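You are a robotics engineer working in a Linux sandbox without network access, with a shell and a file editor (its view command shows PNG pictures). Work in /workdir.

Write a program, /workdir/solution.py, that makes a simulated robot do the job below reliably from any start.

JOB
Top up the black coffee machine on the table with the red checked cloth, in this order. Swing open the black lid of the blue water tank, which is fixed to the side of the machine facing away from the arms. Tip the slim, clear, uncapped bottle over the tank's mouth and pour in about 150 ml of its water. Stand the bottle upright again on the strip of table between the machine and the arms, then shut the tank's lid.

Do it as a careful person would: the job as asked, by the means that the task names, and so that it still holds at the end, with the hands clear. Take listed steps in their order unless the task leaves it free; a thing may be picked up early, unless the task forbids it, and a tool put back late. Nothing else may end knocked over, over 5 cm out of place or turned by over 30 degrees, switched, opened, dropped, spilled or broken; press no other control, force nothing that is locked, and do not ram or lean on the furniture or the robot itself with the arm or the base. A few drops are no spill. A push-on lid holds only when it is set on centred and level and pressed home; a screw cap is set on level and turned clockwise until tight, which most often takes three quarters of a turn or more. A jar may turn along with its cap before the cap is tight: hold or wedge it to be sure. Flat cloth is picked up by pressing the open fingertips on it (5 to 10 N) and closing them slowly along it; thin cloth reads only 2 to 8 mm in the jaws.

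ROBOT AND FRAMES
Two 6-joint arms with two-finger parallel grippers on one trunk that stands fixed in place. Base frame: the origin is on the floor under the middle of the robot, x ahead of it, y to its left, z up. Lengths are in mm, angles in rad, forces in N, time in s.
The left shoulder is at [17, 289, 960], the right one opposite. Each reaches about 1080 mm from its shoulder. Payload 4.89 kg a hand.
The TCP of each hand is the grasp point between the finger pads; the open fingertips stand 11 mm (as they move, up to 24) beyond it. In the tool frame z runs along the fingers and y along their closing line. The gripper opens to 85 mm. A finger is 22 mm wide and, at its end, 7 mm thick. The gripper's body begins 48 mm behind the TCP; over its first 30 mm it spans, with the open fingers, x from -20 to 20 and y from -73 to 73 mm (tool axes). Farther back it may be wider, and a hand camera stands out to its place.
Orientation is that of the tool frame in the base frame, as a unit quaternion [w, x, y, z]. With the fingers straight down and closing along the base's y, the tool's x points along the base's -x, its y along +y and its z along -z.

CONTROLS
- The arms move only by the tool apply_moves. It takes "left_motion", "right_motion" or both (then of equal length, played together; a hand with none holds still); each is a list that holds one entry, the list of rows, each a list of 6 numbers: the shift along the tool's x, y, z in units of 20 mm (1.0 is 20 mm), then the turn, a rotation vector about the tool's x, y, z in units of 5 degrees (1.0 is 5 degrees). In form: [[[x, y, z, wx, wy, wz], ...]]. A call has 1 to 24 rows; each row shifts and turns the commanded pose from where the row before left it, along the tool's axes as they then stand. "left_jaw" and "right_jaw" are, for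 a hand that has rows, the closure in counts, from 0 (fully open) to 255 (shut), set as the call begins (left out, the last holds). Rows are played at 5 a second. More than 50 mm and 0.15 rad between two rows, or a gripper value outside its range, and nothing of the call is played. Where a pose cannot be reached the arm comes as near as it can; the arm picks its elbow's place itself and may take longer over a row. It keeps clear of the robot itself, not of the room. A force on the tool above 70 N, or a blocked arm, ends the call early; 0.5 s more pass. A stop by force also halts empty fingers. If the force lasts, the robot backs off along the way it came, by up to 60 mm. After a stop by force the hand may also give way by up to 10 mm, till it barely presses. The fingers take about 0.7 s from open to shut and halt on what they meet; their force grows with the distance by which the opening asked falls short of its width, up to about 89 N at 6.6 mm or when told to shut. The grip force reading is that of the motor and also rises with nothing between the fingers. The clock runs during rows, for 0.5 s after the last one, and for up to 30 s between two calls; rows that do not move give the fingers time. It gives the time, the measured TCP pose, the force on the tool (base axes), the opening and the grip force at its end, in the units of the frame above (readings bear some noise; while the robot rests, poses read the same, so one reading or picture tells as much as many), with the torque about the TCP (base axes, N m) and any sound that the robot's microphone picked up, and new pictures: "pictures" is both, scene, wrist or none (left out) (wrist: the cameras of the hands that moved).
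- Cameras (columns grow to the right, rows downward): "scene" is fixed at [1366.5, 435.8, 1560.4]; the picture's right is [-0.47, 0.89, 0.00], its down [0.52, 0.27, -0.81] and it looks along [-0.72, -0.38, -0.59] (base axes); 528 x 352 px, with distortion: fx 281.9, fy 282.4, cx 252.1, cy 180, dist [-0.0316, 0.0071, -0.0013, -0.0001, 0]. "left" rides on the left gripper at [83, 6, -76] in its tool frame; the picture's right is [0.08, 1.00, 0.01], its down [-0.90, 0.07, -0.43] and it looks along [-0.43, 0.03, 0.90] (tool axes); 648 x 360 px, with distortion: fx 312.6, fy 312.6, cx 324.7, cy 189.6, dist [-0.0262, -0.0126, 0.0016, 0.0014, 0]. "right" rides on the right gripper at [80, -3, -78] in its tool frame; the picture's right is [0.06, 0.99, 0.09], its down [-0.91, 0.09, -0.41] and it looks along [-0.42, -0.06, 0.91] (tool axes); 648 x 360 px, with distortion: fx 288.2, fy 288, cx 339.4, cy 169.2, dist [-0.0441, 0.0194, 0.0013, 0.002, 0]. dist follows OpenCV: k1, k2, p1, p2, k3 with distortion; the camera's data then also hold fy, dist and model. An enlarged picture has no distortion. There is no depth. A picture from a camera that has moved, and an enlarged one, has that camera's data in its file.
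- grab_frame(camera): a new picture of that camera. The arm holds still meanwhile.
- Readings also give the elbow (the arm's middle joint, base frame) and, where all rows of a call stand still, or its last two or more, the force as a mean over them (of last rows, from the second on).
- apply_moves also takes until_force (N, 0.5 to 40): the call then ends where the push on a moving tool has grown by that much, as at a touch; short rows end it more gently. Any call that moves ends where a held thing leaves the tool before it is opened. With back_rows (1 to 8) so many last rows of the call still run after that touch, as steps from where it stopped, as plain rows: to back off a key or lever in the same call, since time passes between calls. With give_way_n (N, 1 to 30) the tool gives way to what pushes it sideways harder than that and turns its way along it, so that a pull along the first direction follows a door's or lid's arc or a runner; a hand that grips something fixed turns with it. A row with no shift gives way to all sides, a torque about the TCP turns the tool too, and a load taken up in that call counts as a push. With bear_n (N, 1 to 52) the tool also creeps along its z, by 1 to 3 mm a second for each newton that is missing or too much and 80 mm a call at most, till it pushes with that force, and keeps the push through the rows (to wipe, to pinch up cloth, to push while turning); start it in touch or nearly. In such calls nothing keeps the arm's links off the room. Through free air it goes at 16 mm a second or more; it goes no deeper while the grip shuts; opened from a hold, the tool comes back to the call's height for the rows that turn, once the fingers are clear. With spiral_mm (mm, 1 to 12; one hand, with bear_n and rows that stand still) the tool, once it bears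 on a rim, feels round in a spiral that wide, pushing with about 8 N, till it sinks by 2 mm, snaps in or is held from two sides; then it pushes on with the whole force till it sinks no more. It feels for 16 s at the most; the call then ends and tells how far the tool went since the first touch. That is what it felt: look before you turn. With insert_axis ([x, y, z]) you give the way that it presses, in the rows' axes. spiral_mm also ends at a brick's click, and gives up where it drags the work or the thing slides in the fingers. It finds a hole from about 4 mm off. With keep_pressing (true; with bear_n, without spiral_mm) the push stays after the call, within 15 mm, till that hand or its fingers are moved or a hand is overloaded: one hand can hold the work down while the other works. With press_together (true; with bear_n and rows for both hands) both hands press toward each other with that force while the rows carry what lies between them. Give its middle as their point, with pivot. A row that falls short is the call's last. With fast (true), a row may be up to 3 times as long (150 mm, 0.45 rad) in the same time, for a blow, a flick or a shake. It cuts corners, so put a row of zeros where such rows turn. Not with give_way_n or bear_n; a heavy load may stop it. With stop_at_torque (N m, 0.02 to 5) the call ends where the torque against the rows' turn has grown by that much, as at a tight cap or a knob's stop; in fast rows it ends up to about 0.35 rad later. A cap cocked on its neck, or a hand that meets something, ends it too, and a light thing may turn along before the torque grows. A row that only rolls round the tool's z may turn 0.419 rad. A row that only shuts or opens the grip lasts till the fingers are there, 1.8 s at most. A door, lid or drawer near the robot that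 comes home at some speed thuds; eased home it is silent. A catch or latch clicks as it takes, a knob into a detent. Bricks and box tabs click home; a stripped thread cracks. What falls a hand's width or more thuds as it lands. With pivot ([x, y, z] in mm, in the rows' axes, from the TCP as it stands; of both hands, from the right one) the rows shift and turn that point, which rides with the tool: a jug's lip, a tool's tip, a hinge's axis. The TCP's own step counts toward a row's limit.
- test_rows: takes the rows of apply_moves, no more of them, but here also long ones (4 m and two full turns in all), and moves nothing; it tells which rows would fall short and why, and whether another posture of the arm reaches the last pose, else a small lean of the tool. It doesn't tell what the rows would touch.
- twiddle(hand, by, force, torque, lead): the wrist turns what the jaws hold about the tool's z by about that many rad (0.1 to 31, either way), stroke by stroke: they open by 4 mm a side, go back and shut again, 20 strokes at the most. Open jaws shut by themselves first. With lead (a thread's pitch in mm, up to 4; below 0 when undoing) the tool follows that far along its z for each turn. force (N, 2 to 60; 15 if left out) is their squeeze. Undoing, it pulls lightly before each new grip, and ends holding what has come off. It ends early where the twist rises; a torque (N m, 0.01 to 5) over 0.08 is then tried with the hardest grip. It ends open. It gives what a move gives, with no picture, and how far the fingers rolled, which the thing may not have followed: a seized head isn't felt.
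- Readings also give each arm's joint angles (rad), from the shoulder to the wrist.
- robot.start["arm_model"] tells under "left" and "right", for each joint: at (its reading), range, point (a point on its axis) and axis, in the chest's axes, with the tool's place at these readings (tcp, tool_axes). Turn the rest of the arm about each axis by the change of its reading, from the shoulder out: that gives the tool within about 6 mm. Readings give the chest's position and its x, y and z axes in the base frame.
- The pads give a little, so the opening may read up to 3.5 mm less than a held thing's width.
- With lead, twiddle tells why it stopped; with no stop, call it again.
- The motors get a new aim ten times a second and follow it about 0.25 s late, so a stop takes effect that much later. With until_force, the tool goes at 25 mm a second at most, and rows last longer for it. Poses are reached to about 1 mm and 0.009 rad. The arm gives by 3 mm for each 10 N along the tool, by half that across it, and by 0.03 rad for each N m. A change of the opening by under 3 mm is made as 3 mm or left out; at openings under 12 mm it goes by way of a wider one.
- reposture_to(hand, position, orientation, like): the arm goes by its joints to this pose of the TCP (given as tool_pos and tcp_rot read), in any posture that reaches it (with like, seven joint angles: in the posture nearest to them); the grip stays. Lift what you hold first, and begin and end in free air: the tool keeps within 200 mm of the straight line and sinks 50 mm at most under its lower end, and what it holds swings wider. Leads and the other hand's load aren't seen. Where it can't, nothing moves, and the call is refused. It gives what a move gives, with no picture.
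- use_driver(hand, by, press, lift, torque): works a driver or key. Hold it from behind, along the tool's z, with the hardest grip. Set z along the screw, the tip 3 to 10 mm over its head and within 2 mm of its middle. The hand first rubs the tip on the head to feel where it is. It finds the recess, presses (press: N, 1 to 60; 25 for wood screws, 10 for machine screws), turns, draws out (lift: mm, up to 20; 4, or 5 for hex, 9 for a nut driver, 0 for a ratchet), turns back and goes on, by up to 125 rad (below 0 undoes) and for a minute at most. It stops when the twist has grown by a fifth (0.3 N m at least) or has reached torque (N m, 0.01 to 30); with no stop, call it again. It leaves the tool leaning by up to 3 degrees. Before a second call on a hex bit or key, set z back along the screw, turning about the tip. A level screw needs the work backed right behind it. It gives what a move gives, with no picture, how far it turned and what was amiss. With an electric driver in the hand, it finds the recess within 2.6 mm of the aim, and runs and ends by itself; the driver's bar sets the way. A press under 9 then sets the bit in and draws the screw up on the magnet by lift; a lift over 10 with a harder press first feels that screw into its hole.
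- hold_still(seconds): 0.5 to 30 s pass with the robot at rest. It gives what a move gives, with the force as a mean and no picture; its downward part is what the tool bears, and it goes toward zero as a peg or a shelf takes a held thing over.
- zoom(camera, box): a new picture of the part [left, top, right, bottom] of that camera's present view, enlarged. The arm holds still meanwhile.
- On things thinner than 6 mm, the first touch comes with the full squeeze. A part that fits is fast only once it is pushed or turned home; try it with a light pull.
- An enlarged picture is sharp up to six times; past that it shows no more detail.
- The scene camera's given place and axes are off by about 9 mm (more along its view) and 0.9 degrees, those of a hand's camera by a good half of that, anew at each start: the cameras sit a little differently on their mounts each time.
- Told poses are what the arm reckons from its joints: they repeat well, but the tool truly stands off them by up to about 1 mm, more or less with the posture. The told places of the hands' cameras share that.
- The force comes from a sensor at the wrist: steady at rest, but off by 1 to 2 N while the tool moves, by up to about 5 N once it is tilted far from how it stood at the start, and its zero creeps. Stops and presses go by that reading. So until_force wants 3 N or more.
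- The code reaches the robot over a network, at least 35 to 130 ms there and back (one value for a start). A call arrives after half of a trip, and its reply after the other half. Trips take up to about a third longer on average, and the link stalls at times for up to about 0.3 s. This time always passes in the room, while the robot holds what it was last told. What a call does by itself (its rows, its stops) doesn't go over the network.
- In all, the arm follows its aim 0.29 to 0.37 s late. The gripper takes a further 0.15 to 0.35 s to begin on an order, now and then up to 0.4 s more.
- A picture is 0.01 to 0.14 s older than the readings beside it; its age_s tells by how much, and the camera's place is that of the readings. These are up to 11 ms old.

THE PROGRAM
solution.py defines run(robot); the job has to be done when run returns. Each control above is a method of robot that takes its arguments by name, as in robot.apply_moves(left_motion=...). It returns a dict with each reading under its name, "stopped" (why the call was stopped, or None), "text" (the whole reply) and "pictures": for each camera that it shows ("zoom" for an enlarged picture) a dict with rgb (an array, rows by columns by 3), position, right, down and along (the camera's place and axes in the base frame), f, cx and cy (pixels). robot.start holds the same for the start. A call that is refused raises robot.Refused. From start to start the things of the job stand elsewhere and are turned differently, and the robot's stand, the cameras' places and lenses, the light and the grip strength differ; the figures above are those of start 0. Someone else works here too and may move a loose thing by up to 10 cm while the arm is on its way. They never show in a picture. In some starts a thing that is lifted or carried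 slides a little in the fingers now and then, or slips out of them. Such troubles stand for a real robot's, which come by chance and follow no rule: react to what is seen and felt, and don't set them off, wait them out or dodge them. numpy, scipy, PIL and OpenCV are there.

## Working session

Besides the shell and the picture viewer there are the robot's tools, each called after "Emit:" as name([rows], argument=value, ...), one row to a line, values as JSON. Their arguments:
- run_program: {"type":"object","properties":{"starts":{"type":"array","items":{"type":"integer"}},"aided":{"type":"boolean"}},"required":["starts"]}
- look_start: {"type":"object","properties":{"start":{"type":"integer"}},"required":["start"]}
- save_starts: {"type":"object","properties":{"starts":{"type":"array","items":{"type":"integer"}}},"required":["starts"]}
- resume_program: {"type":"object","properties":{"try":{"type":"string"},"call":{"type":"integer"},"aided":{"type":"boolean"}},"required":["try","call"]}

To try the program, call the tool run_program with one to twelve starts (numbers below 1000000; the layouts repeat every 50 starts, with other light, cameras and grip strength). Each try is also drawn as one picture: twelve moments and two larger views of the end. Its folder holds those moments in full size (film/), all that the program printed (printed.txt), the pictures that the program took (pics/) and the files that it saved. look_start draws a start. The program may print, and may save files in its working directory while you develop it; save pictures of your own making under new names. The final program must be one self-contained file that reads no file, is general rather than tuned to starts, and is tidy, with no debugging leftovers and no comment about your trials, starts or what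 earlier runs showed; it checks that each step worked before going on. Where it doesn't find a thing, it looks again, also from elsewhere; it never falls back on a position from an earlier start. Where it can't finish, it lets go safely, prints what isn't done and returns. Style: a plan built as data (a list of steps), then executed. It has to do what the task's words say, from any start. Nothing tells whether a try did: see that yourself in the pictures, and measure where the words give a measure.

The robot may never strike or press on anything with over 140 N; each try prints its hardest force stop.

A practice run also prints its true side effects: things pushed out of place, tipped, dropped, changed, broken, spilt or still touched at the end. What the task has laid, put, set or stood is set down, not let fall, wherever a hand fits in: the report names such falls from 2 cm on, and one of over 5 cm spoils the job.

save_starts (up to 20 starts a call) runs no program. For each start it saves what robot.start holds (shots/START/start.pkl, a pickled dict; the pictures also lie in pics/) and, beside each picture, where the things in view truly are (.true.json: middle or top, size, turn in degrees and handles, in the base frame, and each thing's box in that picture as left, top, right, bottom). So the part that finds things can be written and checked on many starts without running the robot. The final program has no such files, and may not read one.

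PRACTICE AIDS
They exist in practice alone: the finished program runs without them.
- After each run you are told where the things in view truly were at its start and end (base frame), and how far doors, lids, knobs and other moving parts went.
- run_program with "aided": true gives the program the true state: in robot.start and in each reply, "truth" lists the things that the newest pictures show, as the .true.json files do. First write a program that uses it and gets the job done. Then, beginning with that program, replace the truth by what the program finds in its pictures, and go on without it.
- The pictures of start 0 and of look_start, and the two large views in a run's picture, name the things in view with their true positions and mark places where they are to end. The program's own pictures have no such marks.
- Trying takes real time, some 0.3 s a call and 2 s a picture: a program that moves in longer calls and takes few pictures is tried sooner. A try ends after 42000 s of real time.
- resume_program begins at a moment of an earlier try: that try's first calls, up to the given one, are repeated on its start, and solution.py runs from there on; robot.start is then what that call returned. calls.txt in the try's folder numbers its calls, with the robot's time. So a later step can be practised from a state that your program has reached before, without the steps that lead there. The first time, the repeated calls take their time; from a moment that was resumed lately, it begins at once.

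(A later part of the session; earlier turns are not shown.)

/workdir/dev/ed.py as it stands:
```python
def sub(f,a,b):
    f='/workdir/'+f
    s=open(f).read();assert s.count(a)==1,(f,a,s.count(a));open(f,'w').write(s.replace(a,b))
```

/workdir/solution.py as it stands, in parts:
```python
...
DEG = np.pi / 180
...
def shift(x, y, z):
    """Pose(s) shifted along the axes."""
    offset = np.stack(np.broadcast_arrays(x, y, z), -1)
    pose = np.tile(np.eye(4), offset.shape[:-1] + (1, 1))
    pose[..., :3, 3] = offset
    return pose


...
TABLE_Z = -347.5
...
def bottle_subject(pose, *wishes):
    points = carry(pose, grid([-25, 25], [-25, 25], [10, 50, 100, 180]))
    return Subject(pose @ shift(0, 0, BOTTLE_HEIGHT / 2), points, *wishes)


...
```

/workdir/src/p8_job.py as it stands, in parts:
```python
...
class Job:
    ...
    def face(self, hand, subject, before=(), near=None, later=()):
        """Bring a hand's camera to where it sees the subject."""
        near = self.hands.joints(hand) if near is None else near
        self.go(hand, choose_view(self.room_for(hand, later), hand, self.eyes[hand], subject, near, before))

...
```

```bash
cd /workdir && cat src/p7*.py; cat dev/rec.py
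```

```text
# ---------------------------------------------------------------- finding the bottle and its water

def radial(bearings):
    return np.stack([np.cos(bearings), np.sin(bearings), np.zeros_like(bearings)], -1)


def outline(eyes):
    """Points, tangents and outward directions of the bottle's outline from each eye, in the bottle frame."""
    x, y, z = eyes.T[..., None]
    bearing, away = np.arctan2(y, x), np.hypot(x, y)
    heights = np.arange(13, BOTTLE_HEIGHT, 5.0)
    radii = np.interp(heights, *BOTTLE_SHAPE.T)
    slopes = np.interp(heights + 1, *BOTTLE_SHAPE.T) - radii
    with np.errstate(invalid="ignore"):
        aside = np.arccos((radii - slopes * (heights - z)) * np.cos(FACET / 2) / away)
    parts = []
    for side in -1, 1:
        outward = radial(np.round((bearing + side * aside) / FACET) * FACET)
        parts.append([outward * radii[:, None] + heights[:, None] * Z, outward * slopes[:, None] + Z, outward])
    rim, foot = np.linspace(-2.9, 2.9, 14), np.linspace(-1.1, 1.1, 14)
    from_above = away * np.cos(foot) - BOTTLE_RADIUS < 0.75 * z
    for arc, corner in (rim, BOTTLE_SHAPE[-1] - 0.7), (foot, BOTTLE_SHAPE[from_above.astype(int)]):
        outward = radial(bearing + arc)
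        parts.append([outward * 0.98 * corner[..., 1:] + corner[..., :1] * Z, np.cross(outward, Z), outward])
    return np.concatenate(parts, 2)


def outline_match(view, poses, machine):
    """How well a bottle at each of the poses fits a view: its wall shows two edges, and it tints what is behind."""
    points, tangents, outward = outline((np.linalg.inv(poses) @ view.pose)[:, :3, 3])
    axes = np.swapaxes(poses[:, :3, :3], 1, 2)
    points, tangents, outward = carry(poses, points), tangents @ axes, outward @ axes
    inside, outside = (sample(view.redness, view.pixels(points + mm * outward)) for mm in (-3.5, 1))
    tint = 0.3 * np.clip(20 * (outside - inside), -1, 1) - np.clip((inside - 0.22) / 0.12, 0, 1)
    match = sum(view.along_edges(points + mm * outward, tangents) for mm in (-3.3, -0.5)) / 2 - CHANCE_EDGES + tint
    back = np.linalg.inv(machine)
    match[hidden(carry(back, view.pose[:3, 3]), carry(back, points), MACHINE_BOXES[:1])] = 0
    return np.nan_to_num(match).mean(1)


def spot_bottle(room, views, around, reach):
    """How surely each view shows the bottle standing, at the likeliest spot within reach of another, and that spot."""
    def matches(choices):
        poses = room.standing(choices.T) @ turn(2, choices[:, 2] if choices.shape[1] > 2 else 0)
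        return np.array([outline_match(view, poses, room.machine) for view in views])

    def rate(choices):
        return matches(choices).mean(0) + 0.06 * np.exp(-((choices[:, :2] - around) ** 2).sum(1) / 12 ** 2)

    _, rough = best_of(rate, np.add.outer(around, [-reach, reach]), reach ** 2 // 5, 2, 200, [around], 2 / reach)
    _, choice = best_of(rate, [*np.add.outer(rough, [-5, 5]), (0, FACET)], 400, 5, 100)
    return matches(choice[None])[:, 0], choice[:2]


def see_grip(room, hand, sightings, grip):
    """By which grip near the given one a hand holds the bottle, from pairs of a view and that hand's pose.

    Returns the merit, the grip and the bottle's pose as each view sees it: the other hand's
    camera may see it a little aside.
    """
    def grips(slides):
        x, y, z, pitch, yaw, _ = slides.T
        return shift(*grip[:3, 3]) @ shift(x, y, z) @ turn(1, pitch) @ turn(0, yaw) @ shift(*-grip[:3, 3]) @ grip

    def placed(slides):
        for view, tool in sightings:
            poses = tool @ np.linalg.inv(grips(slides))
            if view.camera != hand:
                poses[:, :3, 3] += slides[:, 5:] * np.cross(poses[:, :3, 2], view.pose[:3, 2])
            yield view, poses

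    def rate(slides):
        match = np.mean([outline_match(view, poses, room.machine) for view, poses in placed(slides)], 0)
        return match - 0.01 * np.linalg.norm(slides / [6, 2, 12, 5 * DEG, 1 * DEG, 4], axis=1)

    reach = np.array([12, 2, 36, 12 * DEG, 1 * DEG, 5])
    found = [best_of(rate, share * np.c_[-reach, reach], 3000, 12, 300, [np.zeros(6)], 0.12) for share in (1, 0.4)]
    merit, slide = max(found, key=lambda pair: pair[0])
    slides = slide + np.outer(np.arange(-12, 12, 0.25), np.eye(6)[2])
    slides = slides[[ndimage.gaussian_filter1d(rate(slides), 9).argmax()]]
    return merit, grips(slides)[0], [poses[0] for _, poses in placed(slides)]


BORE = np.array([[2.5, 31.0], [9.5, 36.2], [130, 36.2], [175, 17.0], [195, 17.0]])
SLICES = np.arange(BORE[0, 0] + 0.25, BOTTLE_HEIGHT, 0.5)
VOLUMES = np.arange(4.0, 450.0)


def water_volume(tilt, levels):
    """What a bottle at this tilt holds up to levels above the middle of its foot."""
    radii = np.interp(SLICES, *BORE.T)
    share = np.clip(np.subtract.outer(levels, SLICES * np.cos(tilt)) / (radii * max(np.sin(tilt), 0.01)), -1, 1)
    return (np.arccos(-share) + share * np.sqrt(1 - share ** 2)) @ radii ** 2 * 0.5 / 1000


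def inner_wall(count=150000):
    """Points evenly strewn over the bottle's inner wall and floor, and the outward normals there."""
    heights, floor = RNG.uniform(BORE[0, 0] - BORE[0, 1] / 2, BORE[3, 0], count), BORE[0, 0]
    outward = radial(RNG.uniform(0, 2 * np.pi, count))
    radii = np.interp(heights, *BORE.T) * np.sqrt(1 - np.maximum(floor - heights, 0) * 2 / BORE[0, 1])
    slopes = np.interp(heights + 0.5, *BORE.T) - np.interp(heights - 0.5, *BORE.T)
    normals = np.where((heights < floor)[:, None], -Z, outward - slopes[:, None] * Z)
    return outward * radii[:, None] + np.maximum(heights, floor)[:, None] * Z, normals


def water_match(view, pose, hand=()):
    """For each of the VOLUMES, how well the line where so much water meets the wall fits the view.

    Only that part of the line counts which lies neither behind the hand's balls nor behind water.
    """
    points, normals = inner_wall()
    points, normals, eye = carry(pose, points), normals @ pose[:3, :3].T, view.pose[:3, 3]
    tangents, rays = np.cross(normals, Z), eye - points
    match = view.along_edges(points.reshape(500, -1, 3), tangents.reshape(500, -1, 3)).ravel()
    seen = np.isfinite(match) & ((rays[:, 2] > 0) | ((rays * normals).sum(1) > 0)) & ~screened(eye, points, hand)
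    weights = seen * np.linalg.norm(np.cross(tangents, rays), axis=1) / np.linalg.norm(rays, axis=1)
    levels = np.arange(-40, 140, 0.25)
    bins = np.searchsorted(levels + 0.125, points[:, 2] - pose[2, 3])
    total, length = (ndimage.gaussian_filter1d(np.bincount(bins, values, len(levels))[:len(levels)], 1.5)
                     for values in (np.nan_to_num(match - CHANCE_EDGES) * weights, weights))
    return np.interp(VOLUMES, water_volume(np.arccos(min(pose[2, 2], 1)), levels), total / (length + 80))


# ---------------------------------------------------------------- pouring by measure

AMOUNT, NEAR_ENOUGH, LARGEST_SPLASH = 150.0, 7.0, 60.0
GAUGE_TILTS = CARRY_TILT + np.array([0, 7, 14]) * DEG
SPLASH_TILTS = np.linspace(72 * DEG, MOST_TILT, 61)
ROW_TIME, WEIR_FLOW = 0.2, 0.63
LIKELY_FILLING = np.interp(VOLUMES, [120, 180, 300, 360], [-0.1, 0, 0, -0.1])
WATER_SEEN = 0.035


def splash_course(tilt, rows):
    """The tilts, row by row, that tip the bottle, hold it for so many rows and tip it back."""
    ramp = tilt - np.array([12, 9, 6, 3]) * DEG
    return np.r_[ramp, np.full(rows, tilt), ramp[::-1]]


def outflow(volume, course):
    """How much of the volume runs over the bottle's lip, as over a weir, in a course of tilts."""
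    levels, left = np.arange(-90, 110, 2.0), volume
    for tilt in course:
        lip = max(BORE[-2:] @ [np.cos(tilt), -np.sin(tilt)])
        head = np.interp(left, water_volume(tilt, levels), levels) - lip
        left -= ROW_TIME * WEIR_FLOW * max(head, 0) ** 1.5
    return volume - left


class Measure:
    """Keeps count of the water that has left the bottle, and doses the next splash.

    evidence holds, for the start and after each splash, what speaks for each of the VOLUMES.
    """

    def __init__(self):
        self.evidence, self.likely, self.previews, self.flows = [0.0], LIKELY_FILLING, [], None
        self.poured = self.left = self.before = self.tilt = self.extra_tilt = 0.0

    def preview(self, match):
        """Take in the water_match of a view of the standing bottle."""
        self.previews.append(ndimage.gaussian_filter1d(match, 9))

    def read(self, one, other):
        """Take in the water_match of two cameras, which may disagree by a steady amount."""
        biases = np.arange(-18, 19)
        match = np.interp(np.add.outer(biases, VOLUMES), VOLUMES, one)
        match += np.interp(np.add.outer(-biases, VOLUMES), VOLUMES, other)
        self.evidence[-1] += ndimage.gaussian_filter1d(match / 2, 5) + self.likely + np.mean(self.previews or [0], 0)
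        bias = np.argmax(np.max(self.evidence, 2).sum(0) - 0.001 * np.abs(biases))
        first, last = self.evidence[0][bias], self.evidence[-1][bias]
        self.left = VOLUMES[last.argmax()]
        self.poured = VOLUMES[first.argmax()] - self.left
        if last.max() - last[np.abs(VOLUMES - self.left) > 30].max() < WATER_SEEN:
            raise Failed("the water in the bottle does not show clearly")

    def next_splash(self):
        """The course of tilts for the next part of the amount, put right by how the last one came out."""
        if self.flows is not None:
            error = self.tilt - np.interp(max(self.before - self.left, 1), self.flows, SPLASH_TILTS)
            self.extra_tilt += 0.7 * np.clip(error, -2.5 * DEG, 2.5 * DEG)
        missing = AMOUNT - self.poured
        amount = min(missing, 6 + 0.7 * missing, LARGEST_SPLASH)
        rows = int(np.clip(amount / 3.5, 4, 16))
        self.flows = [outflow(self.left, splash_course(tilt, rows)) for tilt in SPLASH_TILTS]
        self.before, self.tilt = self.left, np.interp(amount, self.flows, SPLASH_TILTS)
        self.likely = -0.0005 * np.abs(VOLUMES - self.left + amount) - 0.001 * np.maximum(VOLUMES - self.left - 10, 0)
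        self.evidence.append(0.0)
        self.previews.clear()
        return splash_course(min(self.tilt + self.extra_tilt, MOST_TILT), rows)


import pickle,sys,time
np.set_printoptions(suppress=True,linewidth=200,precision=2)
def _log(*a,**k):
    with open('log.txt','a') as f:print(*a,file=f,**k)
class Spy:
    def __init__(s,robot):
        s.robot=robot;s.start=robot.start;s.truth={t['name']:t for t in robot.start.get('truth',[])};s.fresh=[]
    def __getattr__(s,k):
        f=getattr(s.robot,k)
        if k not in('grab_frame','zoom','apply_moves'):return f
        def g(**kw):
            r=f(**kw)
            if k=='apply_moves':
                if r['stopped']:_log('   stop',r['t'],r['stopped'])
                for l in r['text'].split('\n'):
                    if 'thud' in l or 'click' in l:_log('   heard',r['t'],l)
            else:s.truth.update({t['name']:t for t in r.get('truth',[])});s.fresh=[t['name'] for t in r.get('truth',[])]
            return r
        return g
JOB=[]
def _truth():
    r=JOB[0].hands.robot;return r.truth.get('soda bottle')
def _look(s,camera,at=None,old=Job.look):
    JOB[:]=[s];pic=[];h=s.hands;a,b=Hands.look,Hands.look_closer;s.n=getattr(s,'n',0)
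    h.look=lambda *x:pic.append(a(h,*x)) or pic[-1];h.look_closer=lambda *x:pic.append(b(h,*x)) or pic[-1]
    v=old(s,camera,at);f=sys._getframe(1)
    while f.f_code.co_name[0]=='<':f=f.f_back
    tag=f.f_code.co_name
    if tag!='__init__':
        pickle.dump(dict(tag=tag,zoom=at is not None,camera=camera,picture=pic[0],truth=dict(h.robot.truth),fresh=h.robot.fresh,reading={k:v for k,v in h.reading.items() if k not in('pictures','truth')},grip=s.grip,hand=s.leg and s.leg.hand,grip0=s.leg and s.leg.grip,bottle=s.room.bottle),open(f'{s.n:03d}_{tag}_{camera}.pkl','wb'));s.n+=1
    return v
Job.look=_look
def _spot(room,views,around,reach,old=spot_bottle):
    me,sp=old(room,views,around,reach);b=_truth();t=carry(np.linalg.inv(room.machine),b['centre'])[:2] if b else around
    _log(JOB[0].n-1,sys._getframe(1).f_code.co_name,me,sp,'err',sp-t,'MOVED %s'%(t-around) if np.linalg.norm(t-around)>8 and reach!=250 else '');return me,sp
spot_bottle=_spot
def _grip(room,hand,S,grip,old=see_grip):
    me,g,P=old(room,hand,S,grip);b=_truth();g0=JOB[0].leg.grip
    def err(g):
        B=S[-1][1]@np.linalg.inv(g);return np.r_[carry(np.linalg.inv(B),b['centre'])-[0,0,97.5],b['tilt']-np.arccos(min(1,B[2,2]))/DEG] if b else None
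    _log(JOB[0].n-1,'grip %.2f'%me,'slide',step_between(g0,g)/[1,1,1,DEG,DEG,DEG],'err',err(g),'first',err(g0),JOB[0].hands.width(hand));return me,g,P
see_grip=_grip
def _read(s,a,b,old=Measure.read):
    m=ndimage.gaussian_filter1d([a,b],5);_log('WATER',VOLUMES[m.argmax(1)],m.max(1),end=' ')
    try:old(s,a,b)
    finally:_log('left',s.left,'poured',s.poured,'tilt %.1f extra %.1f'%(s.tilt/DEG,s.extra_tilt/DEG))
Measure.read=_read
def _fit(views,machine,old=fit_machine):
    m,w=old(views,machine);T=JOB[0].hands.robot.truth
    _log('fit',len(views),'%.2f'%w,carry(np.linalg.inv(m),T['water tank lid']['pivot']) if 'water tank lid' in T else m[:3,3]);return m,w
fit_machine=_fit
def _legs(room,with_pour,old=choose_legs):
    L=old(room,with_pour)
    for l in L:_log('leg',l.hand,l.grip[2],l.spot,l.tipping)
    return L
choose_legs=_legs
def _jaw(s,hand,width,old=Hands.set_jaw):
    j=JOB[0]
    if j.leg is not None and width==GRIP_WIDTH:_log('empty',s.force(hand,1))
    if j.grip is not None and width==OPEN:_log('resting',s.force(hand,1))
    old(s,hand,width)
    if j.leg is not None and width!=SHUT:_log('jaw',s.width(hand),s.reading[hand+'_gripper_force'],s.force(hand,1))
Hands.set_jaw=_jaw
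def _pick(s,old=Job.pick_up):
    old(s);_log('lifted',s.hands.force(s.leg.hand,1))
Job.pick_up=_pick
def _carry(step,job,robot,old=carry_out):
    t=time.time();ok=old(step,job,robot);_log('--',step.name,ok,round(time.time()-t),job.hands.reading['t'],flush=True)
    if step is PLAN[0]:pickle.dump((job.room.machine,job.mounts),open('cal.pk','wb'))
    pickle.dump({k:(v.__dict__ if hasattr(v,'__dict__') else v) for k,v in job.__dict__.items() if k not in('hands','gauged_from')},open(f'state_{step.action.__name__}.pk','wb'))
    return ok
carry_out=_carry
def run(robot,old=run):
    old(Spy(robot))
```

```bash
cd /workdir && cat src/p8*.py
```

```text
# ---------------------------------------------------------------- the job

GRIP_WIDTH, HIGHEST_GRIP = 68.0, 124.0
LATCH_FORCE = 60.0
BOTTLE_SEEN, BOTTLE_CONFIRMED = 0.26, 0.16
GLANCES = grid([0], [0], [0], [0.3, -0.1], [0], [-0.6, 0.6])


class Job:
    """The steps of the job, and what they have found out."""

    def __init__(self, robot):
        self.hands = Hands(robot)
        self.mounts = {camera: np.zeros(6) for camera in ("scene", *SIDES)}
        self.eyes = {hand: np.linalg.inv(self.hands.pose(hand)) @ self.look(hand).told for hand in SIDES}
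        self.room = Room(machine=shift(5000, 0, 0))
        self.leg = self.grip = None
        self.measure, self.gauged_from = Measure(), []

    # ------------------------------------------------------------ getting about and looking

    def room_for(self, hand, later=()):
        """The room with the other arm in it, as it stands and at the joint angles that it takes later."""
        joints = np.vstack([self.hands.joints(OTHER[hand]), *later])
        return replace(self.room, other_arm=np.concatenate(arm_balls(OTHER[hand], joints, hand_balls(OPEN)), -2))

    def go(self, hand, joints):
        here = solve_arm(hand, self.hands.pose(hand))
        if np.abs(joints - here).max() < 0.02:
            return
        if self.grip is not None and hand == self.leg.hand:
            way = self.room_for(hand).route(hand, here, joints, laden_balls(self.grip, (0, SAG)), self.grip)
            self.hands.swing(hand, way, pace=0.6)
        else:
            balls = hand_balls(min(self.hands.width(hand), OPEN))
            self.hands.swing(hand, self.room_for(hand).route(hand, here, joints, balls))

    def look(self, camera, at=None):
        """A new view; enlarged on the bottle's size if the subject that the camera faces is given."""
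        if at is None:
            return View(camera, self.hands.look(camera), self.mounts)
        away = (self.room.machine @ at.middle - self.hands.pose(camera) @ self.eyes[camera])[:3, 3]
        return View(camera, self.hands.look_closer(camera, 270 / np.linalg.norm(away)), self.mounts)

    def face(self, hand, subject, before=(), near=None, later=()):
        """Bring a hand's camera to where it sees the subject."""
        near = self.hands.joints(hand) if near is None else near
        self.go(hand, choose_view(self.room_for(hand, later), hand, self.eyes[hand], subject, near, before))

    def rest(self, hand):
        self.go(hand, choose_rest(self.room, hand))

    def stand_back(self):
        for hand in SIDES:
            self.rest(hand)

    # ------------------------------------------------------------ the table and the machine

    def look_around(self):
        """Find the machine roughly; returns the views that it took."""
        views = [self.look(camera) for camera in self.mounts]
        machine = spot_machine(views)
        for glance, hand in itertools.product(GLANCES, SIDES):
            if machine is None:
                joints = self.hands.joints(hand)
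                self.go(hand, joints + glance)
                views.append(self.look(hand))
                self.go(hand, joints)
                machine = spot_machine(views)
        if machine is None:
            raise Failed("the checked cloth is not in view")
        self.room.machine, _ = fit_machine(views, machine)
        return views

    def survey(self):
        """Find the machine, the bottle and the bare parts of the table; learn how the cameras sit."""
        self.mounts.update({camera: np.zeros(6) for camera in self.mounts})
        first, views = self.look_around(), []
        points = floor_plan(MAP_MIDDLE, 270, 77).reshape(-1, 3)
        table = Subject(MAP_MIDDLE, points[in_sight(points + Z, points)], (5 * DEG, 55 * DEG), (480, 750))
        for hand in SIDES:
            self.rest(OTHER[hand])
            for _ in range(4):
                self.face(hand, table, [view for view in first + views if view.camera == hand])
                views.append(self.look(hand))
            self.room.machine, miss = fit_machine(first + views, self.room.machine)
        again = spot_machine(first + views)
        if miss > 2.5 or again is None or np.linalg.norm(step_between(again, self.room.machine)[:2]) > 30:
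            raise Failed("the views disagree on the machine's place")
        merits, spot = spot_bottle(self.room, views, MAP_MIDDLE[:2, 3], 250)
        if (merits > BOTTLE_SEEN).sum() < 2:
            raise Failed("the bottle is not in view")
        self.room.bottle, self.room.clutter = spot, map_clutter(first + views, self.room.machine, spot)

    # ------------------------------------------------------------ the lid

    def reach_lid(self, side, angle):
        """Set shut fingertips just below (side -1) or above (1) where the handle is at this angle."""
        stroke = max((choose_stroke(self.room, hand, side) for hand in SIDES), key=lambda stroke: stroke.merit)
        if stroke.merit <= 0:
            raise Failed("no hand has room at the lid")
        self.rest(OTHER[stroke.hand])
        self.hands.set_jaw(stroke.hand, SHUT)
        touch = stroke.poses(self.room.machine, angle)[0]
        self.go(stroke.hand, solve_arm(stroke.hand, touch @ BACK_OFF))
        if self.hands.glide(stroke.hand, [touch], mm=5, until_force=6):
            self.hands.glide(stroke.hand, [touch @ BACK_OFF], mm=8)
            raise Failed("something is in the way at the lid")
        self.room.lid_angles = tuple(np.linspace(0, LID_OPEN, 5))
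        return stroke

    def sweep(self, stroke, start, end, step, **options):
        """Push along the lid's arc; returns whether that was stopped, and the angle reached."""
        angles = np.linspace(start, end, int(np.ceil(abs(end - start) / step)) + 1)[1:]
        stopped = self.hands.glide(stroke.hand, stroke.poses(self.room.machine, angles), mm=10, **options)
        angles = np.arange(-15, 95, 0.25) * DEG
        away = (stroke.poses(self.room.machine, angles) - self.hands.pose(stroke.hand))[:, :3, 3]
        return stopped, angles[np.linalg.norm(away, axis=1).argmin()]

    def work_latch(self, stroke, angles):
        """Push on bit by bit till the latch clicks or the push gets too hard; returns that and the angle reached."""
        rest = self.hands.force(stroke.hand)
        for start, end in zip(angles, angles[1:]):
            stopped, angle = self.sweep(stroke, start, end, 0.75 * DEG)
            heard = self.hands.reading["text"]
            push = np.linalg.norm(self.hands.force(stroke.hand) - rest)
            if "click" in heard + self.hands.reading["text"] and stroke.side > 0:
                return "clicked", angle
            if stopped or push > LATCH_FORCE:
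                return "stuck", angle
        return "free", angle

    def leave_lid(self, stroke, angle):
        touch = stroke.poses(self.room.machine, angle + stroke.side * 4 * DEG)[0]
        self.hands.glide(stroke.hand, [touch, touch @ BACK_OFF], mm=8)

    def open_lid(self):
        """Lift the lid by its handle till it is felt to stand at its stop."""
        stroke = self.reach_lid(-1, -LID_LEAD)
        latch, angle = self.work_latch(stroke, np.linspace(-LID_LEAD, 12 * DEG, 11))
        stopped = latch == "stuck"
        for end, step, force in (70 * DEG, 2 * DEG, 15), (LID_OPEN + 8 * DEG, 0.75 * DEG, 6):
            if not stopped:
                stopped, angle = self.sweep(stroke, angle, end, step, until_force=force)
        self.leave_lid(stroke, angle)
        if not stopped or abs(angle - LID_OPEN) > 6 * DEG:
            raise Failed("the lid did not come to its stop")
        self.room.lid_angles = (LID_OPEN,)
        self.rest(stroke.hand)
        self.hands.set_jaw(stroke.hand, OPEN)

    def shut_lid(self):
        """Swing the lid down by its handle and press till its latch clicks."""
        stroke = self.reach_lid(1, LID_OPEN + LID_LEAD)
        stopped, angle = self.sweep(stroke, LID_OPEN + LID_LEAD, 6 * DEG, 2 * DEG, until_force=15)
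        latch = "clicked" if "click" in self.hands.reading["text"] else "stuck" if stopped else "free"
        if latch == "free":
            latch, angle = self.work_latch(stroke, np.arange(6, -17, -1) * DEG)
        self.leave_lid(stroke, max(angle, 0))
        if latch != "clicked":
            raise Failed("the lid did not click shut")
        self.room.lid_angles = (0.0,)

    # ------------------------------------------------------------ the bottle

    def stance(self, grip, spot):
        """The tool's pose with the bottle standing at this spot."""
        room = replace(self.room_for(self.leg.hand), bottle=None)
        merits, spins, _ = choose_stances(room, self.leg.hand, grip, spot[None], 3 * DEG)
        if merits[0] <= 0:
            raise Failed(f"the {self.leg.hand} hand has no room at the bottle's place")
        return room.standing(spot) @ turn(2, spins[0]) @ grip

    def find_bottle(self, hand, near=None):
        """Look toward the bottle from one side after another till two views agree on where it stands."""
        self.rest(OTHER[hand])
        views = []
        for reach in 130, 130, 130, 130, 350, 350:
            subject = bottle_subject(shift(*self.room.bottle, TABLE_Z), (45 * DEG, 80 * DEG), (180 + reach, 360 + reach))
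            self.face(hand, subject, views[-2:], near)
            views.append(self.look(hand))
            merits, spot = spot_bottle(self.room, views[-2:], self.room.bottle, reach)
            if merits[-1] > BOTTLE_SEEN:
                self.room.bottle = spot
                if len(views) > 1 and merits[0] > BOTTLE_SEEN:
                    for view in views[-2:]:
                        self.measure.preview(water_match(view, self.room.standing(spot)))
                    return
        raise Failed("the bottle is not seen standing on the table")

    def sees_bottle(self, hand):
        """Whether the bottle stands where the hand expects it; its place is put right across the line of sight."""
        view = self.look(hand)
        merits, spot = spot_bottle(self.room, [view], self.room.bottle, 130)
        elsewhere = np.linalg.norm(spot - self.room.bottle) > 15
        if elsewhere and merits[0] > BOTTLE_SEEN:
            self.room.bottle = spot
        if elsewhere or merits[0] < BOTTLE_CONFIRMED:
            return False
        across = (np.linalg.inv(self.room.machine) @ self.hands.pose(hand))[:2, 1]
        self.room.bottle = self.room.bottle + 0.7 * across * (across @ (spot - self.room.bottle))
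        self.measure.preview(water_match(view, self.room.standing(self.room.bottle)))
        return True

    def holds_bottle(self):
        return GRIP_WIDTH + 3.5 < self.hands.width(self.leg.hand) < OPEN - 3

    def let_go(self, stance):
        """Open the hand that works on the bottle and draw it straight back."""
        hand = self.leg.hand
        self.hands.set_jaw(hand, OPEN)
        if self.hands.width(hand) < OPEN - 3:
            raise Failed(f"the {hand} hand did not open")
        self.grip = None
        if self.hands.glide(hand, [stance @ STAND_OFF], mm=8):
            raise Failed(f"the {hand} hand cannot draw back from the bottle")

    def pick_up(self):
        """Close in on the bottle with an eye on it, grip it and lift it."""
        hands, hand, grip = self.hands, self.leg.hand, self.leg.grip
        planned = self.room.bottle
        self.rest(OTHER[hand])
        self.find_bottle(hand, solve_arm(hand, self.stance(grip, planned)))
        if np.linalg.norm(self.room.bottle - planned) > 15:
            raise Failed("the bottle has been moved")
        pose = self.stance(grip, self.room.bottle)
        self.go(hand, solve_arm(hand, pose @ STAND_OFF))
        for back in 50, 0:
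            if not self.sees_bottle(hand):
                self.let_go(pose)
                raise Failed("the bottle has been moved")
            pose[:3, 3] = carry(self.room.standing(self.room.bottle), grip[:3, 3])
            if hands.glide(hand, pose @ shift(0, 0, [-back - 40, -back]), mm=5, until_force=8):
                self.let_go(pose)
                raise Failed("something is in the way at the bottle")
        hands.set_jaw(hand, GRIP_WIDTH)
        if self.holds_bottle():
            hands.glide(hand, [LIFT @ pose], mm=5)
        if not self.holds_bottle():
            self.let_go(pose)
            raise Failed("the bottle did not stay in the hand")
        self.grip, self.room.bottle = grip, None

    def lower(self, spot):
        """Lower the bottle onto a spot; returns whether it met the table about where it should."""
        hands, hand = self.hands, self.leg.hand
        pose = self.stance(self.grip, spot)
        self.go(hand, solve_arm(hand, LIFT @ pose))
        stopped = hands.glide(hand, [LIFT @ pose, shift(0, 0, -SAG) @ pose], mm=2, until_force=6)
        height = hands.pose(hand)[2, 3] - pose[2, 3]
        if not self.holds_bottle() or "force" in (stopped or "") and height < SAG:
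            return True
        hands.glide(hand, [LIFT @ pose], mm=5)
        self.grip = shift(0, 0, min(height, 0.7 * SAG)) @ self.grip
        return False

    def put_down(self):
        """Stand the bottle on the table, trying another spot where something is in the way, and let go."""
        hand = self.leg.hand
        self.rest(OTHER[hand])
        room = self.room_for(hand)
        for _ in range(3):
            spot = choose_spot(room, hand, self.grip, self.leg.spot)
            if self.lower(spot):
                break
            room.block(spot)
        else:
            raise Failed("the bottle did not meet the table at the expected height")
        self.room.bottle = spot
        self.let_go(self.hands.aim[hand])
        if not self.sees_bottle(hand):
            self.find_bottle(hand)

    def take_bottle(self):
        """Get the bottle into the hand that is to pour."""
        if self.grip is not None:
            self.put_down()
        for self.leg in choose_legs(self.room, with_pour=True):
            self.pick_up()
            if self.leg.tipping is not None:
                return
            self.put_down()

    def stand_bottle(self):
        """Leave the bottle standing on the strip."""
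        if self.grip is not None:
            self.put_down()
        else:
            self.find_bottle(self.leg.hand)
        if not on_strip(self.room.bottle):
            for self.leg in choose_legs(self.room, with_pour=False):
                self.pick_up()
                self.put_down()
        if not on_strip(self.room.bottle):
            raise Failed("the bottle stands beside the strip")

    # ------------------------------------------------------------ the water

    def tip(self, tilts):
        """Lead the bottle over the tank through these tilts, one row for each where they lie close."""
        poses = self.room.machine @ tipped(self.leg.tipping, tilts) @ self.grip
        stopped = self.hands.glide(self.leg.hand, poses)
        if stopped or not self.holds_bottle():
            raise Failed(f"the bottle could not be tipped: {stopped or 'it has left the hand'}")

    def tip_to(self, end):
        start = np.arccos(self.hands.aim[self.leg.hand][2, :3] @ self.grip[2, :3])
        self.tip(np.linspace(start, end, int(abs(end - start) / (3 * DEG)) + 2))

    def present(self):
        """Hold the bottle aslant over the tank and turn the other hand's camera on it; returns what that faces."""
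        hand = self.leg.hand
        merit, tipping = choose_tipping(self.room, hand, self.grip, self.hands.joints(hand), [self.leg.tipping])
        if merit <= 0 or self.grip[2, 3] > HIGHEST_GRIP:
            self.put_down()
            raise Failed("the bottle sits badly in the hand")
        self.leg.tipping = tipping
        joints = solve_arm(hand, self.room.machine @ tipped(tipping, TILTS) @ self.grip)
        self.rest(OTHER[hand])
        self.go(hand, joints[0])
        subject = bottle_subject(tipped(tipping, GAUGE_TILTS.mean())[0], (62 * DEG, 105 * DEG), (340, 720), 0.7)
        self.face(OTHER[hand], subject, self.gauged_from, later=joints)
        return subject

    def gauge(self, subject):
        """See with both hands' cameras, at several tilts, how the bottle sits and how much water it holds."""
        hand, sightings = self.leg.hand, []
        for tilt in GAUGE_TILTS:
            self.tip_to(tilt)
            sightings += [(view, self.hands.pose(hand)) for view in (self.look(hand), self.look(OTHER[hand], subject))]
        self.gauged_from = [sightings[-1][0]]
        merit, grip, poses = see_grip(self.room, hand, sightings, self.grip)
        if merit < BOTTLE_CONFIRMED:
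            raise Failed("the bottle does not show in the hand")
        self.grip = grip
        matches = [water_match(view, pose, place_balls(tool, hand_balls(HELD_WIDTH)))
                   for (view, tool), pose in zip(sightings, poses)]
        self.measure.read(*np.reshape(matches, (len(GAUGE_TILTS), 2, -1)).mean(0))

    def splash(self):
        """Tip the bottle for a moment, if it has room for that as it now sits."""
        path = self.room.machine @ tipped(self.leg.tipping[None], TILTS) @ self.grip
        _, _, gap = self.room_for(self.leg.hand).rate(self.leg.hand, path, laden_balls(self.grip))
        if gap <= 0 or self.grip[2, 3] > HIGHEST_GRIP:
            raise Failed("the bottle has slid in the hand")
        course = self.measure.next_splash()
        self.tip_to(course[0])
        self.tip(course[1:])

    def pour(self):
        """Pour splash by splash, gauging the water in between, till the amount is in the tank."""
        if self.grip is None or self.leg.tipping is None:
            self.take_bottle()
        subject = self.present()
        try:
            for _ in range(8):
                self.gauge(subject)
                if self.measure.poured > AMOUNT - NEAR_ENOUGH:
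                    print(f"Poured {self.measure.poured:.0f} ml.")
                    return
                self.splash()
            raise Failed(f"only {self.measure.poured:.0f} ml have run out")
        finally:
            if self.holds_bottle():
                self.tip_to(CARRY_TILT)

    # ------------------------------------------------------------ after a mishap

    def recover(self):
        """Take stock after a failed attempt: a bottle that has left the hand is sought below it."""
        if self.grip is not None and not self.holds_bottle():
            bottle = np.linalg.inv(self.room.machine) @ self.hands.pose(self.leg.hand) @ np.linalg.inv(self.grip)
            self.grip, self.room.bottle = None, bottle[:2, 3]
            self.hands.set_jaw(self.leg.hand, OPEN)

    def give_up(self):
        if self.grip is not None:
            self.put_down()
        self.stand_back()


# ---------------------------------------------------------------- the plan

@dataclass
class Step:
    """One step of the job; unless it is vital, the steps after it are done even if it fails."""
    name: str
    action: object
    attempts: int = 3
    vital: bool = True


PLAN = [
    Step("find the machine and the bottle", Job.survey),
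    Step("open the tank's lid", Job.open_lid),
    Step("pick up the bottle", Job.take_bottle, attempts=6),
    Step(f"pour {AMOUNT:.0f} ml into the tank", Job.pour, attempts=10, vital=False),
    Step("stand the bottle on the strip", Job.stand_bottle, attempts=5),
    Step("shut the tank's lid", Job.shut_lid),
    Step("move the hands clear", Job.stand_back),
]
GIVE_UP = Step("let go and move the hands clear", Job.give_up)


def carry_out(step, job, robot):
    """Try a step till it works or its attempts are used up; returns whether it worked."""
    for _ in range(step.attempts):
        try:
            job.recover()
            step.action(job)
            return True
        except (Failed, robot.Refused) as trouble:
            print(f"Could not {step.name}: {trouble}.")
    return False


def run(robot):
    job, undone = Job(robot), []
    for k, step in enumerate(PLAN):
        if not carry_out(step, job, robot):
            undone.append(step)
            if step.vital:
                undone += PLAN[k + 1:-1]
                if not carry_out(GIVE_UP, job, robot):
                    undone.append(GIVE_UP)
                break
    print("Not done: " + "; ".join(step.name for step in undone) + "." if undone else "The job is done.")
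```

```bash
cd /workdir && export OMP_NUM_THREADS=1 OPENBLAS_NUM_THREADS=1 && cat src/p*.py > solution.py && cd dev && time timeout 550 python mock.py 14 2>&1 | tail -20; cd .. && awk 'length>120{print FILENAME": "FNR}' src/*.py
```

```text
Traceback (most recent call last):
  File "/workdir/dev/mock.py", line 70, in <module>
    for n in map(int,sys.argv[1:]):dry(n)
                                   ~~~^^^
  File "/workdir/dev/mock.py", line 65, in dry
    try:run(rb)
        ~~~^^^^
  File "/workdir/src/p8_job.py", line 422, in run
    if not carry_out(step, job, robot):
           ~~~~~~~~~^^^^^^^^^^^^^^^^^^
  File "/workdir/src/p8_job.py", line 412, in carry_out
    step.action(job)
    ~~~~~~~~~~~^^^^^
  File "/workdir/src/p8_job.py", line 359, in pour
    self.gauge(subject)
    ~~~~~~~~~~^^^^^^^^^
  File "/workdir/src/p8_job.py", line 338, in gauge
    matches = [water_match(view, pose, place_balls(tool, hand_balls(HELD_WIDTH)))
               ~~~~~~~~~~~^^^^^^^^^^^^^^^^^^^^^^^^^^^^^^^^^^^^^^^^^^^^^^^^^^^^^^^
TypeError: dry.<locals>.<lambda>() takes 2 positional arguments but 3 were given
src/p8_job.py: 181
real	0m15.340s
user	0m14.972s
sys	0m0.342s
```

```bash
cd /workdir && cat dev/mock.py dev/lib.py dev/ed.py; sed -n 178,184p src/p8_job.py
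```

```text
"""Kinematic dry run of the whole plan; perception is replaced by the truth."""
from lib import *
import lib,io,contextlib
from t_pour import true_clutter
G=lib.__dict__
class Robot:
    class Refused(Exception):pass
    def __init__(s,layout,room):
        s.start=start_of(layout);s.r=dict(s.start);s.room=room;s.rows=0;s.low=1e9
        h=Hands(s);s.P={k:h.pose(k) for k in SIDES};s.mo={c:np.zeros(6) for c in('scene',*SIDES)}
        s.eye={k:np.linalg.inv(s.P[k])@View(k,s.start['pictures'][k],s.mo).told for k in SIDES}
    def reading(s,stopped=None,text=''):
        for k,P in s.P.items():
            s.r[k+'_tool_pos']=P[:3,3];s.r[k+'_tcp_rot']=np.roll(Rotation.from_matrix(P[:3,:3]).as_quat(),1)
            s.r[k+'_joint angles']=np.insert(solve_arm(k,P),2,0);s.r[k+'_mean force']=[0,0,0]
        return dict(s.r,stopped=stopped,text=text)
    def hold_still(s,seconds):return s.reading()
    def test_rows(s,**k):return dict(text='')
    def grab_frame(s,camera):
        p=dict(s.start['pictures'][camera],rgb=np.zeros((8,8,3)))
        if camera in SIDES:
            C=s.P[camera]@s.eye[camera];p.update(right=C[:3,0],down=C[:3,1],along=C[:3,2],position=C[:3,3])
        return dict(pictures={camera:p,'zoom':p})
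    def zoom(s,camera,box):return s.grab_frame(camera)
    def apply_moves(s,**k):
        hand='left' if 'left_motion' in k else 'right';F={};f=sys._getframe()
        while f:F[f.f_code.co_name]=f.f_locals;f=f.f_back
        if hand+'_jaw' in k:
            w=85*(1-k[hand+'_jaw']/255);s.r[hand+'_width']=78 if 60<w<75 else w
        for row in k[hand+'_motion'][0]:
            s.P[hand]=s.P[hand]@twist(np.array(row)*ROW_UNITS);s.rows+=1
            q=solve_arm(hand,s.P[hand]);assert joint_room(q)>-.03,('joints',list(F)[:6],q)
            if 'lower' in F and 'until_force' in k and s.P[hand][2,3]<=F['lower']['pose'][2,3]:
                s.room.bottle=F['put_down']['spot'];return s.reading('force')
            if 'sweep' in F and k.get('until_force')==6 and np.linalg.norm((F['sweep']['stroke'].poses(s.room.machine,LID_OPEN)[0]-s.P[hand])[:3,3])<2:return s.reading('force')
        return s.reading(text='click' if 'work_latch' in F and F['work_latch']['end']<-2*DEG else '')
def dry(n):
    layout=n%50;room,T=true_room(layout);room.clutter=true_clutter(layout,room);rng=np.random.default_rng(n)
    if n>=50:
        room.machine=room.machine@MAP_MIDDLE@shift(*rng.uniform(-25,25,2),rng.uniform(-10,10))@turn(2,rng.uniform(-4,4)*DEG)@np.linalg.inv(MAP_MIDDLE)
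        for _ in range(99):
            b=room.bottle+rng.uniform(-1,1,2)*(70 if n>=100 else 25)
            if on_table(b,42) and room.elbow_room(b)>45 and box_gap(np.r_[b,TABLE_Z+20,40][None],MACHINE_BOXES+[TANK_BOX])>10:room.bottle=b;break
    cells=floor_plan(MAP_MIDDLE,MAP_REACH,MAP_STEP);room.clutter=np.minimum(room.clutter,box_gap(np.pad(cells,((0,0),(0,0),(0,1)))[:,:,None],MACHINE_BOXES+[TANK_BOX]))
    rb=Robot(layout,room);log=[]
    G['RNG']=np.random.default_rng(n);G['spot_machine']=lambda v:room.machine;G['fit_machine']=lambda v,m:(m,0)
    G['spot_bottle']=lambda r,v,a,k:(np.ones(len(v)),room.bottle.copy());G['map_clutter']=lambda *a:room.clutter.copy()
    def sg(r,hand,S,grip):
        P=[t@np.linalg.inv(grip) for v,t in S];e=(np.linalg.inv(P[3])@S[3][0].pose)[:3,3]
        log.append('watch b%.0f d%.0f down%.0f'%(np.arctan2(e[1],e[0])/DEG,np.linalg.norm(e-[0,0,97]),-np.arcsin(S[3][0].pose[2,2])/DEG));return 1,grip,P
    G['see_grip']=sg;G['water_match']=lambda v,p:np.zeros(3)
    def rd(s,a,b):s.poured=150*(len(s.evidence)-1);s.left=250-s.poured
    Measure.read=rd
    def legs(r,with_pour):
        L=OLD['choose_legs'](r,with_pour);log.append(' '.join('%s%d/%d%s%s%s'%(l.hand[0],l.grip[2,3],round(np.arcsin(-l.grip[2,2])/DEG),'u' if l.grip[2,0]>0 else 'd','*'*(l.tipping is not None),l.spot.round()) for l in L));return L
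    def st(r,h,side):
        k=OLD['choose_stroke'](r,h,side);log.append('%.2f'%k.merit);return k
    def ct(r,h,g,near,hints=()):
        k=OLD['choose_tipping'](r,h,g,near,hints)
        if hints:log.append('tip %.2f'%k[0])
        return k
    G.update(choose_legs=legs,choose_stroke=st,choose_tipping=ct)
    out=io.StringIO();t=time.time()
    with contextlib.redirect_stdout(out):
        try:run(rb)
        except AssertionError as e:print('ASSERT',e)
    print(n,'%.0fs'%(time.time()-t),rb.rows,' '.join(dict.fromkeys(log)),'|',out.getvalue().replace('\n',' ').replace('Poured 150 ml. ','').replace('The job is done.','ok'),flush=True)
OLD=dict(G)
if __name__=='__main__':
    for n in map(int,sys.argv[1:]):dry(n)
import sys,glob;sys.path.insert(0,'/workdir/dev')
import pickle,time
from vis import mach,rect,mont,load
for f in sorted(glob.glob('/workdir/src/p*.py')): exec(compile(open(f).read(),f,'exec'))
np.set_printoptions(suppress=True,linewidth=200,precision=2)
def true_room(s):
    P,M,T=mach(s%50);m=make_pose(P,M)
    return Room(m,bottle=carry(np.linalg.inv(m),T['soda bottle']['centre'])[:2]),T
def start_of(s): return pickle.load(open(f'/workdir/shots/{s}/start.pkl','rb'))
def run_of(d,pat='*'):
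    return [dict(pickle.load(open(f,'rb')),file=f) for f in sorted(glob.glob(f'/workdir/runs/{d}/{pat}.pkl'))]
from show import tile
def calibrated(d):
    import os
    R=run_of(d);mounts={c:np.zeros(6) for c in ('scene','left','right')}
    f=f'/workdir/runs/{d}/cal.pk'
    if os.path.exists(f):m,mo=pickle.load(open(f,'rb'));mounts.update(mo)
    else:
        views=[View(r['camera'],r['picture'],mounts) for r in R if r['tag'] in('start','survey')]
        m=spot_machine(views[:3]);m,w=fit_machine(views[:3],m);m,w=fit_machine(views,m);pickle.dump((m,mounts),open(f,'wb'))
    return R,m,mounts
def tool_of(r,hand):
    class Rb:start=r['reading']
    return Hands(Rb).pose(hand)
def true_spot(r,m):return carry(np.linalg.inv(m),r['truth']['soda bottle']['centre'])[:2]
def standing_views(runs):
    for d in runs:
        R,m,mounts=calibrated(d)
        for r in R:
            if r['tag'] in('near','far','at','pick_up','put_down','find_bottle') and r.get('grip') is None:
                v=View(r['camera'],r['picture'],mounts);b=true_spot(r,m);P=Room(m).standing(b);e=(np.linalg.inv(P)@v.pose)[:3,3]
                yield r,v,m,b,e
def draw(v,P,k=2,im=None,col=(0,255,0)):
    pt=outline((np.linalg.inv(P)@v.pose)[None,:3,3])[0][0]
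    if im is None:im=cv2.resize(255*(v.rgb[...,::-1]/255)**.75,None,fx=k,fy=k,interpolation=cv2.INTER_CUBIC)
    for q in v.pixels(carry(P,pt)):
        if np.isfinite(q).all():cv2.circle(im,tuple(int(round(x)) for x in q*k+(k-1)/2),2,col,-1)
    return im
def sub(f,a,b):
    f='/workdir/'+f
    s=open(f).read();assert s.count(a)==1,(f,a,s.count(a));open(f,'w').write(s.replace(a,b))
        self.rest(OTHER[hand])
        views = []
        for reach in 130, 130, 130, 130, 350, 350:
            subject = bottle_subject(shift(*self.room.bottle, TABLE_Z), (45 * DEG, 80 * DEG), (180 + reach, 360 + reach))
            self.face(hand, subject, views[-2:], near)
            views.append(self.look(hand))
            merits, spot = spot_bottle(self.room, views[-2:], self.room.bottle, reach)
```

```bash
cd /workdir/dev && export OMP_NUM_THREADS=1 OPENBLAS_NUM_THREADS=1 && python - <<'E'
from ed import sub
sub('dev/mock.py',"lambda v,p:np.zeros(3)","lambda v,p,h=():np.zeros(3)")
sub('src/p8_job.py',"""            subject = bottle_subject(shift(*self.room.bottle, TABLE_Z), (45 * DEG, 80 * DEG), (180 + reach, 360 + reach))
            self.face(hand, subject, views[-2:], near)
""","""            pose, distances = shift(*self.room.bottle, TABLE_Z), (180 + reach, 360 + reach)
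            self.face(hand, bottle_subject(pose, (45 * DEG, 80 * DEG), distances), views[-2:], near)
""")
E
(timeout 550 python mock.py 14 25 2>&1 | tail -20) & (timeout 550 python mock.py 28 20 2>&1 | tail -20); wait; cd .. && cat src/p*.py dev/rec.py > solution.py && cp -r src src_bak4
```

```text
28 23s 969 0.62 -3.17 l90/25d*[-145. -317.] tip 0.93 watch b-150 d529 down-5 0.68 -3.32 | ok 
20 28s 1011 0.65 -0.16 l90/25d*[-145. -317.] tip 0.91 watch b-145 d665 down-12 0.76 -0.59 | ok 
14 22s 941 0.62 -3.17 l90/25d*[-195. -317.] tip 0.93 watch b-154 d484 down-2 0.70 -3.33 | ok 
25 32s 1240 -2.37 0.46 l90/25d[-195.   83.] r90/25d*[-195.   83.] l90/25d[-120. -317.] tip 0.93 watch b-55 d491 down12 l90/25d[-120. -317.] -1.81 0.90 | ok 
```

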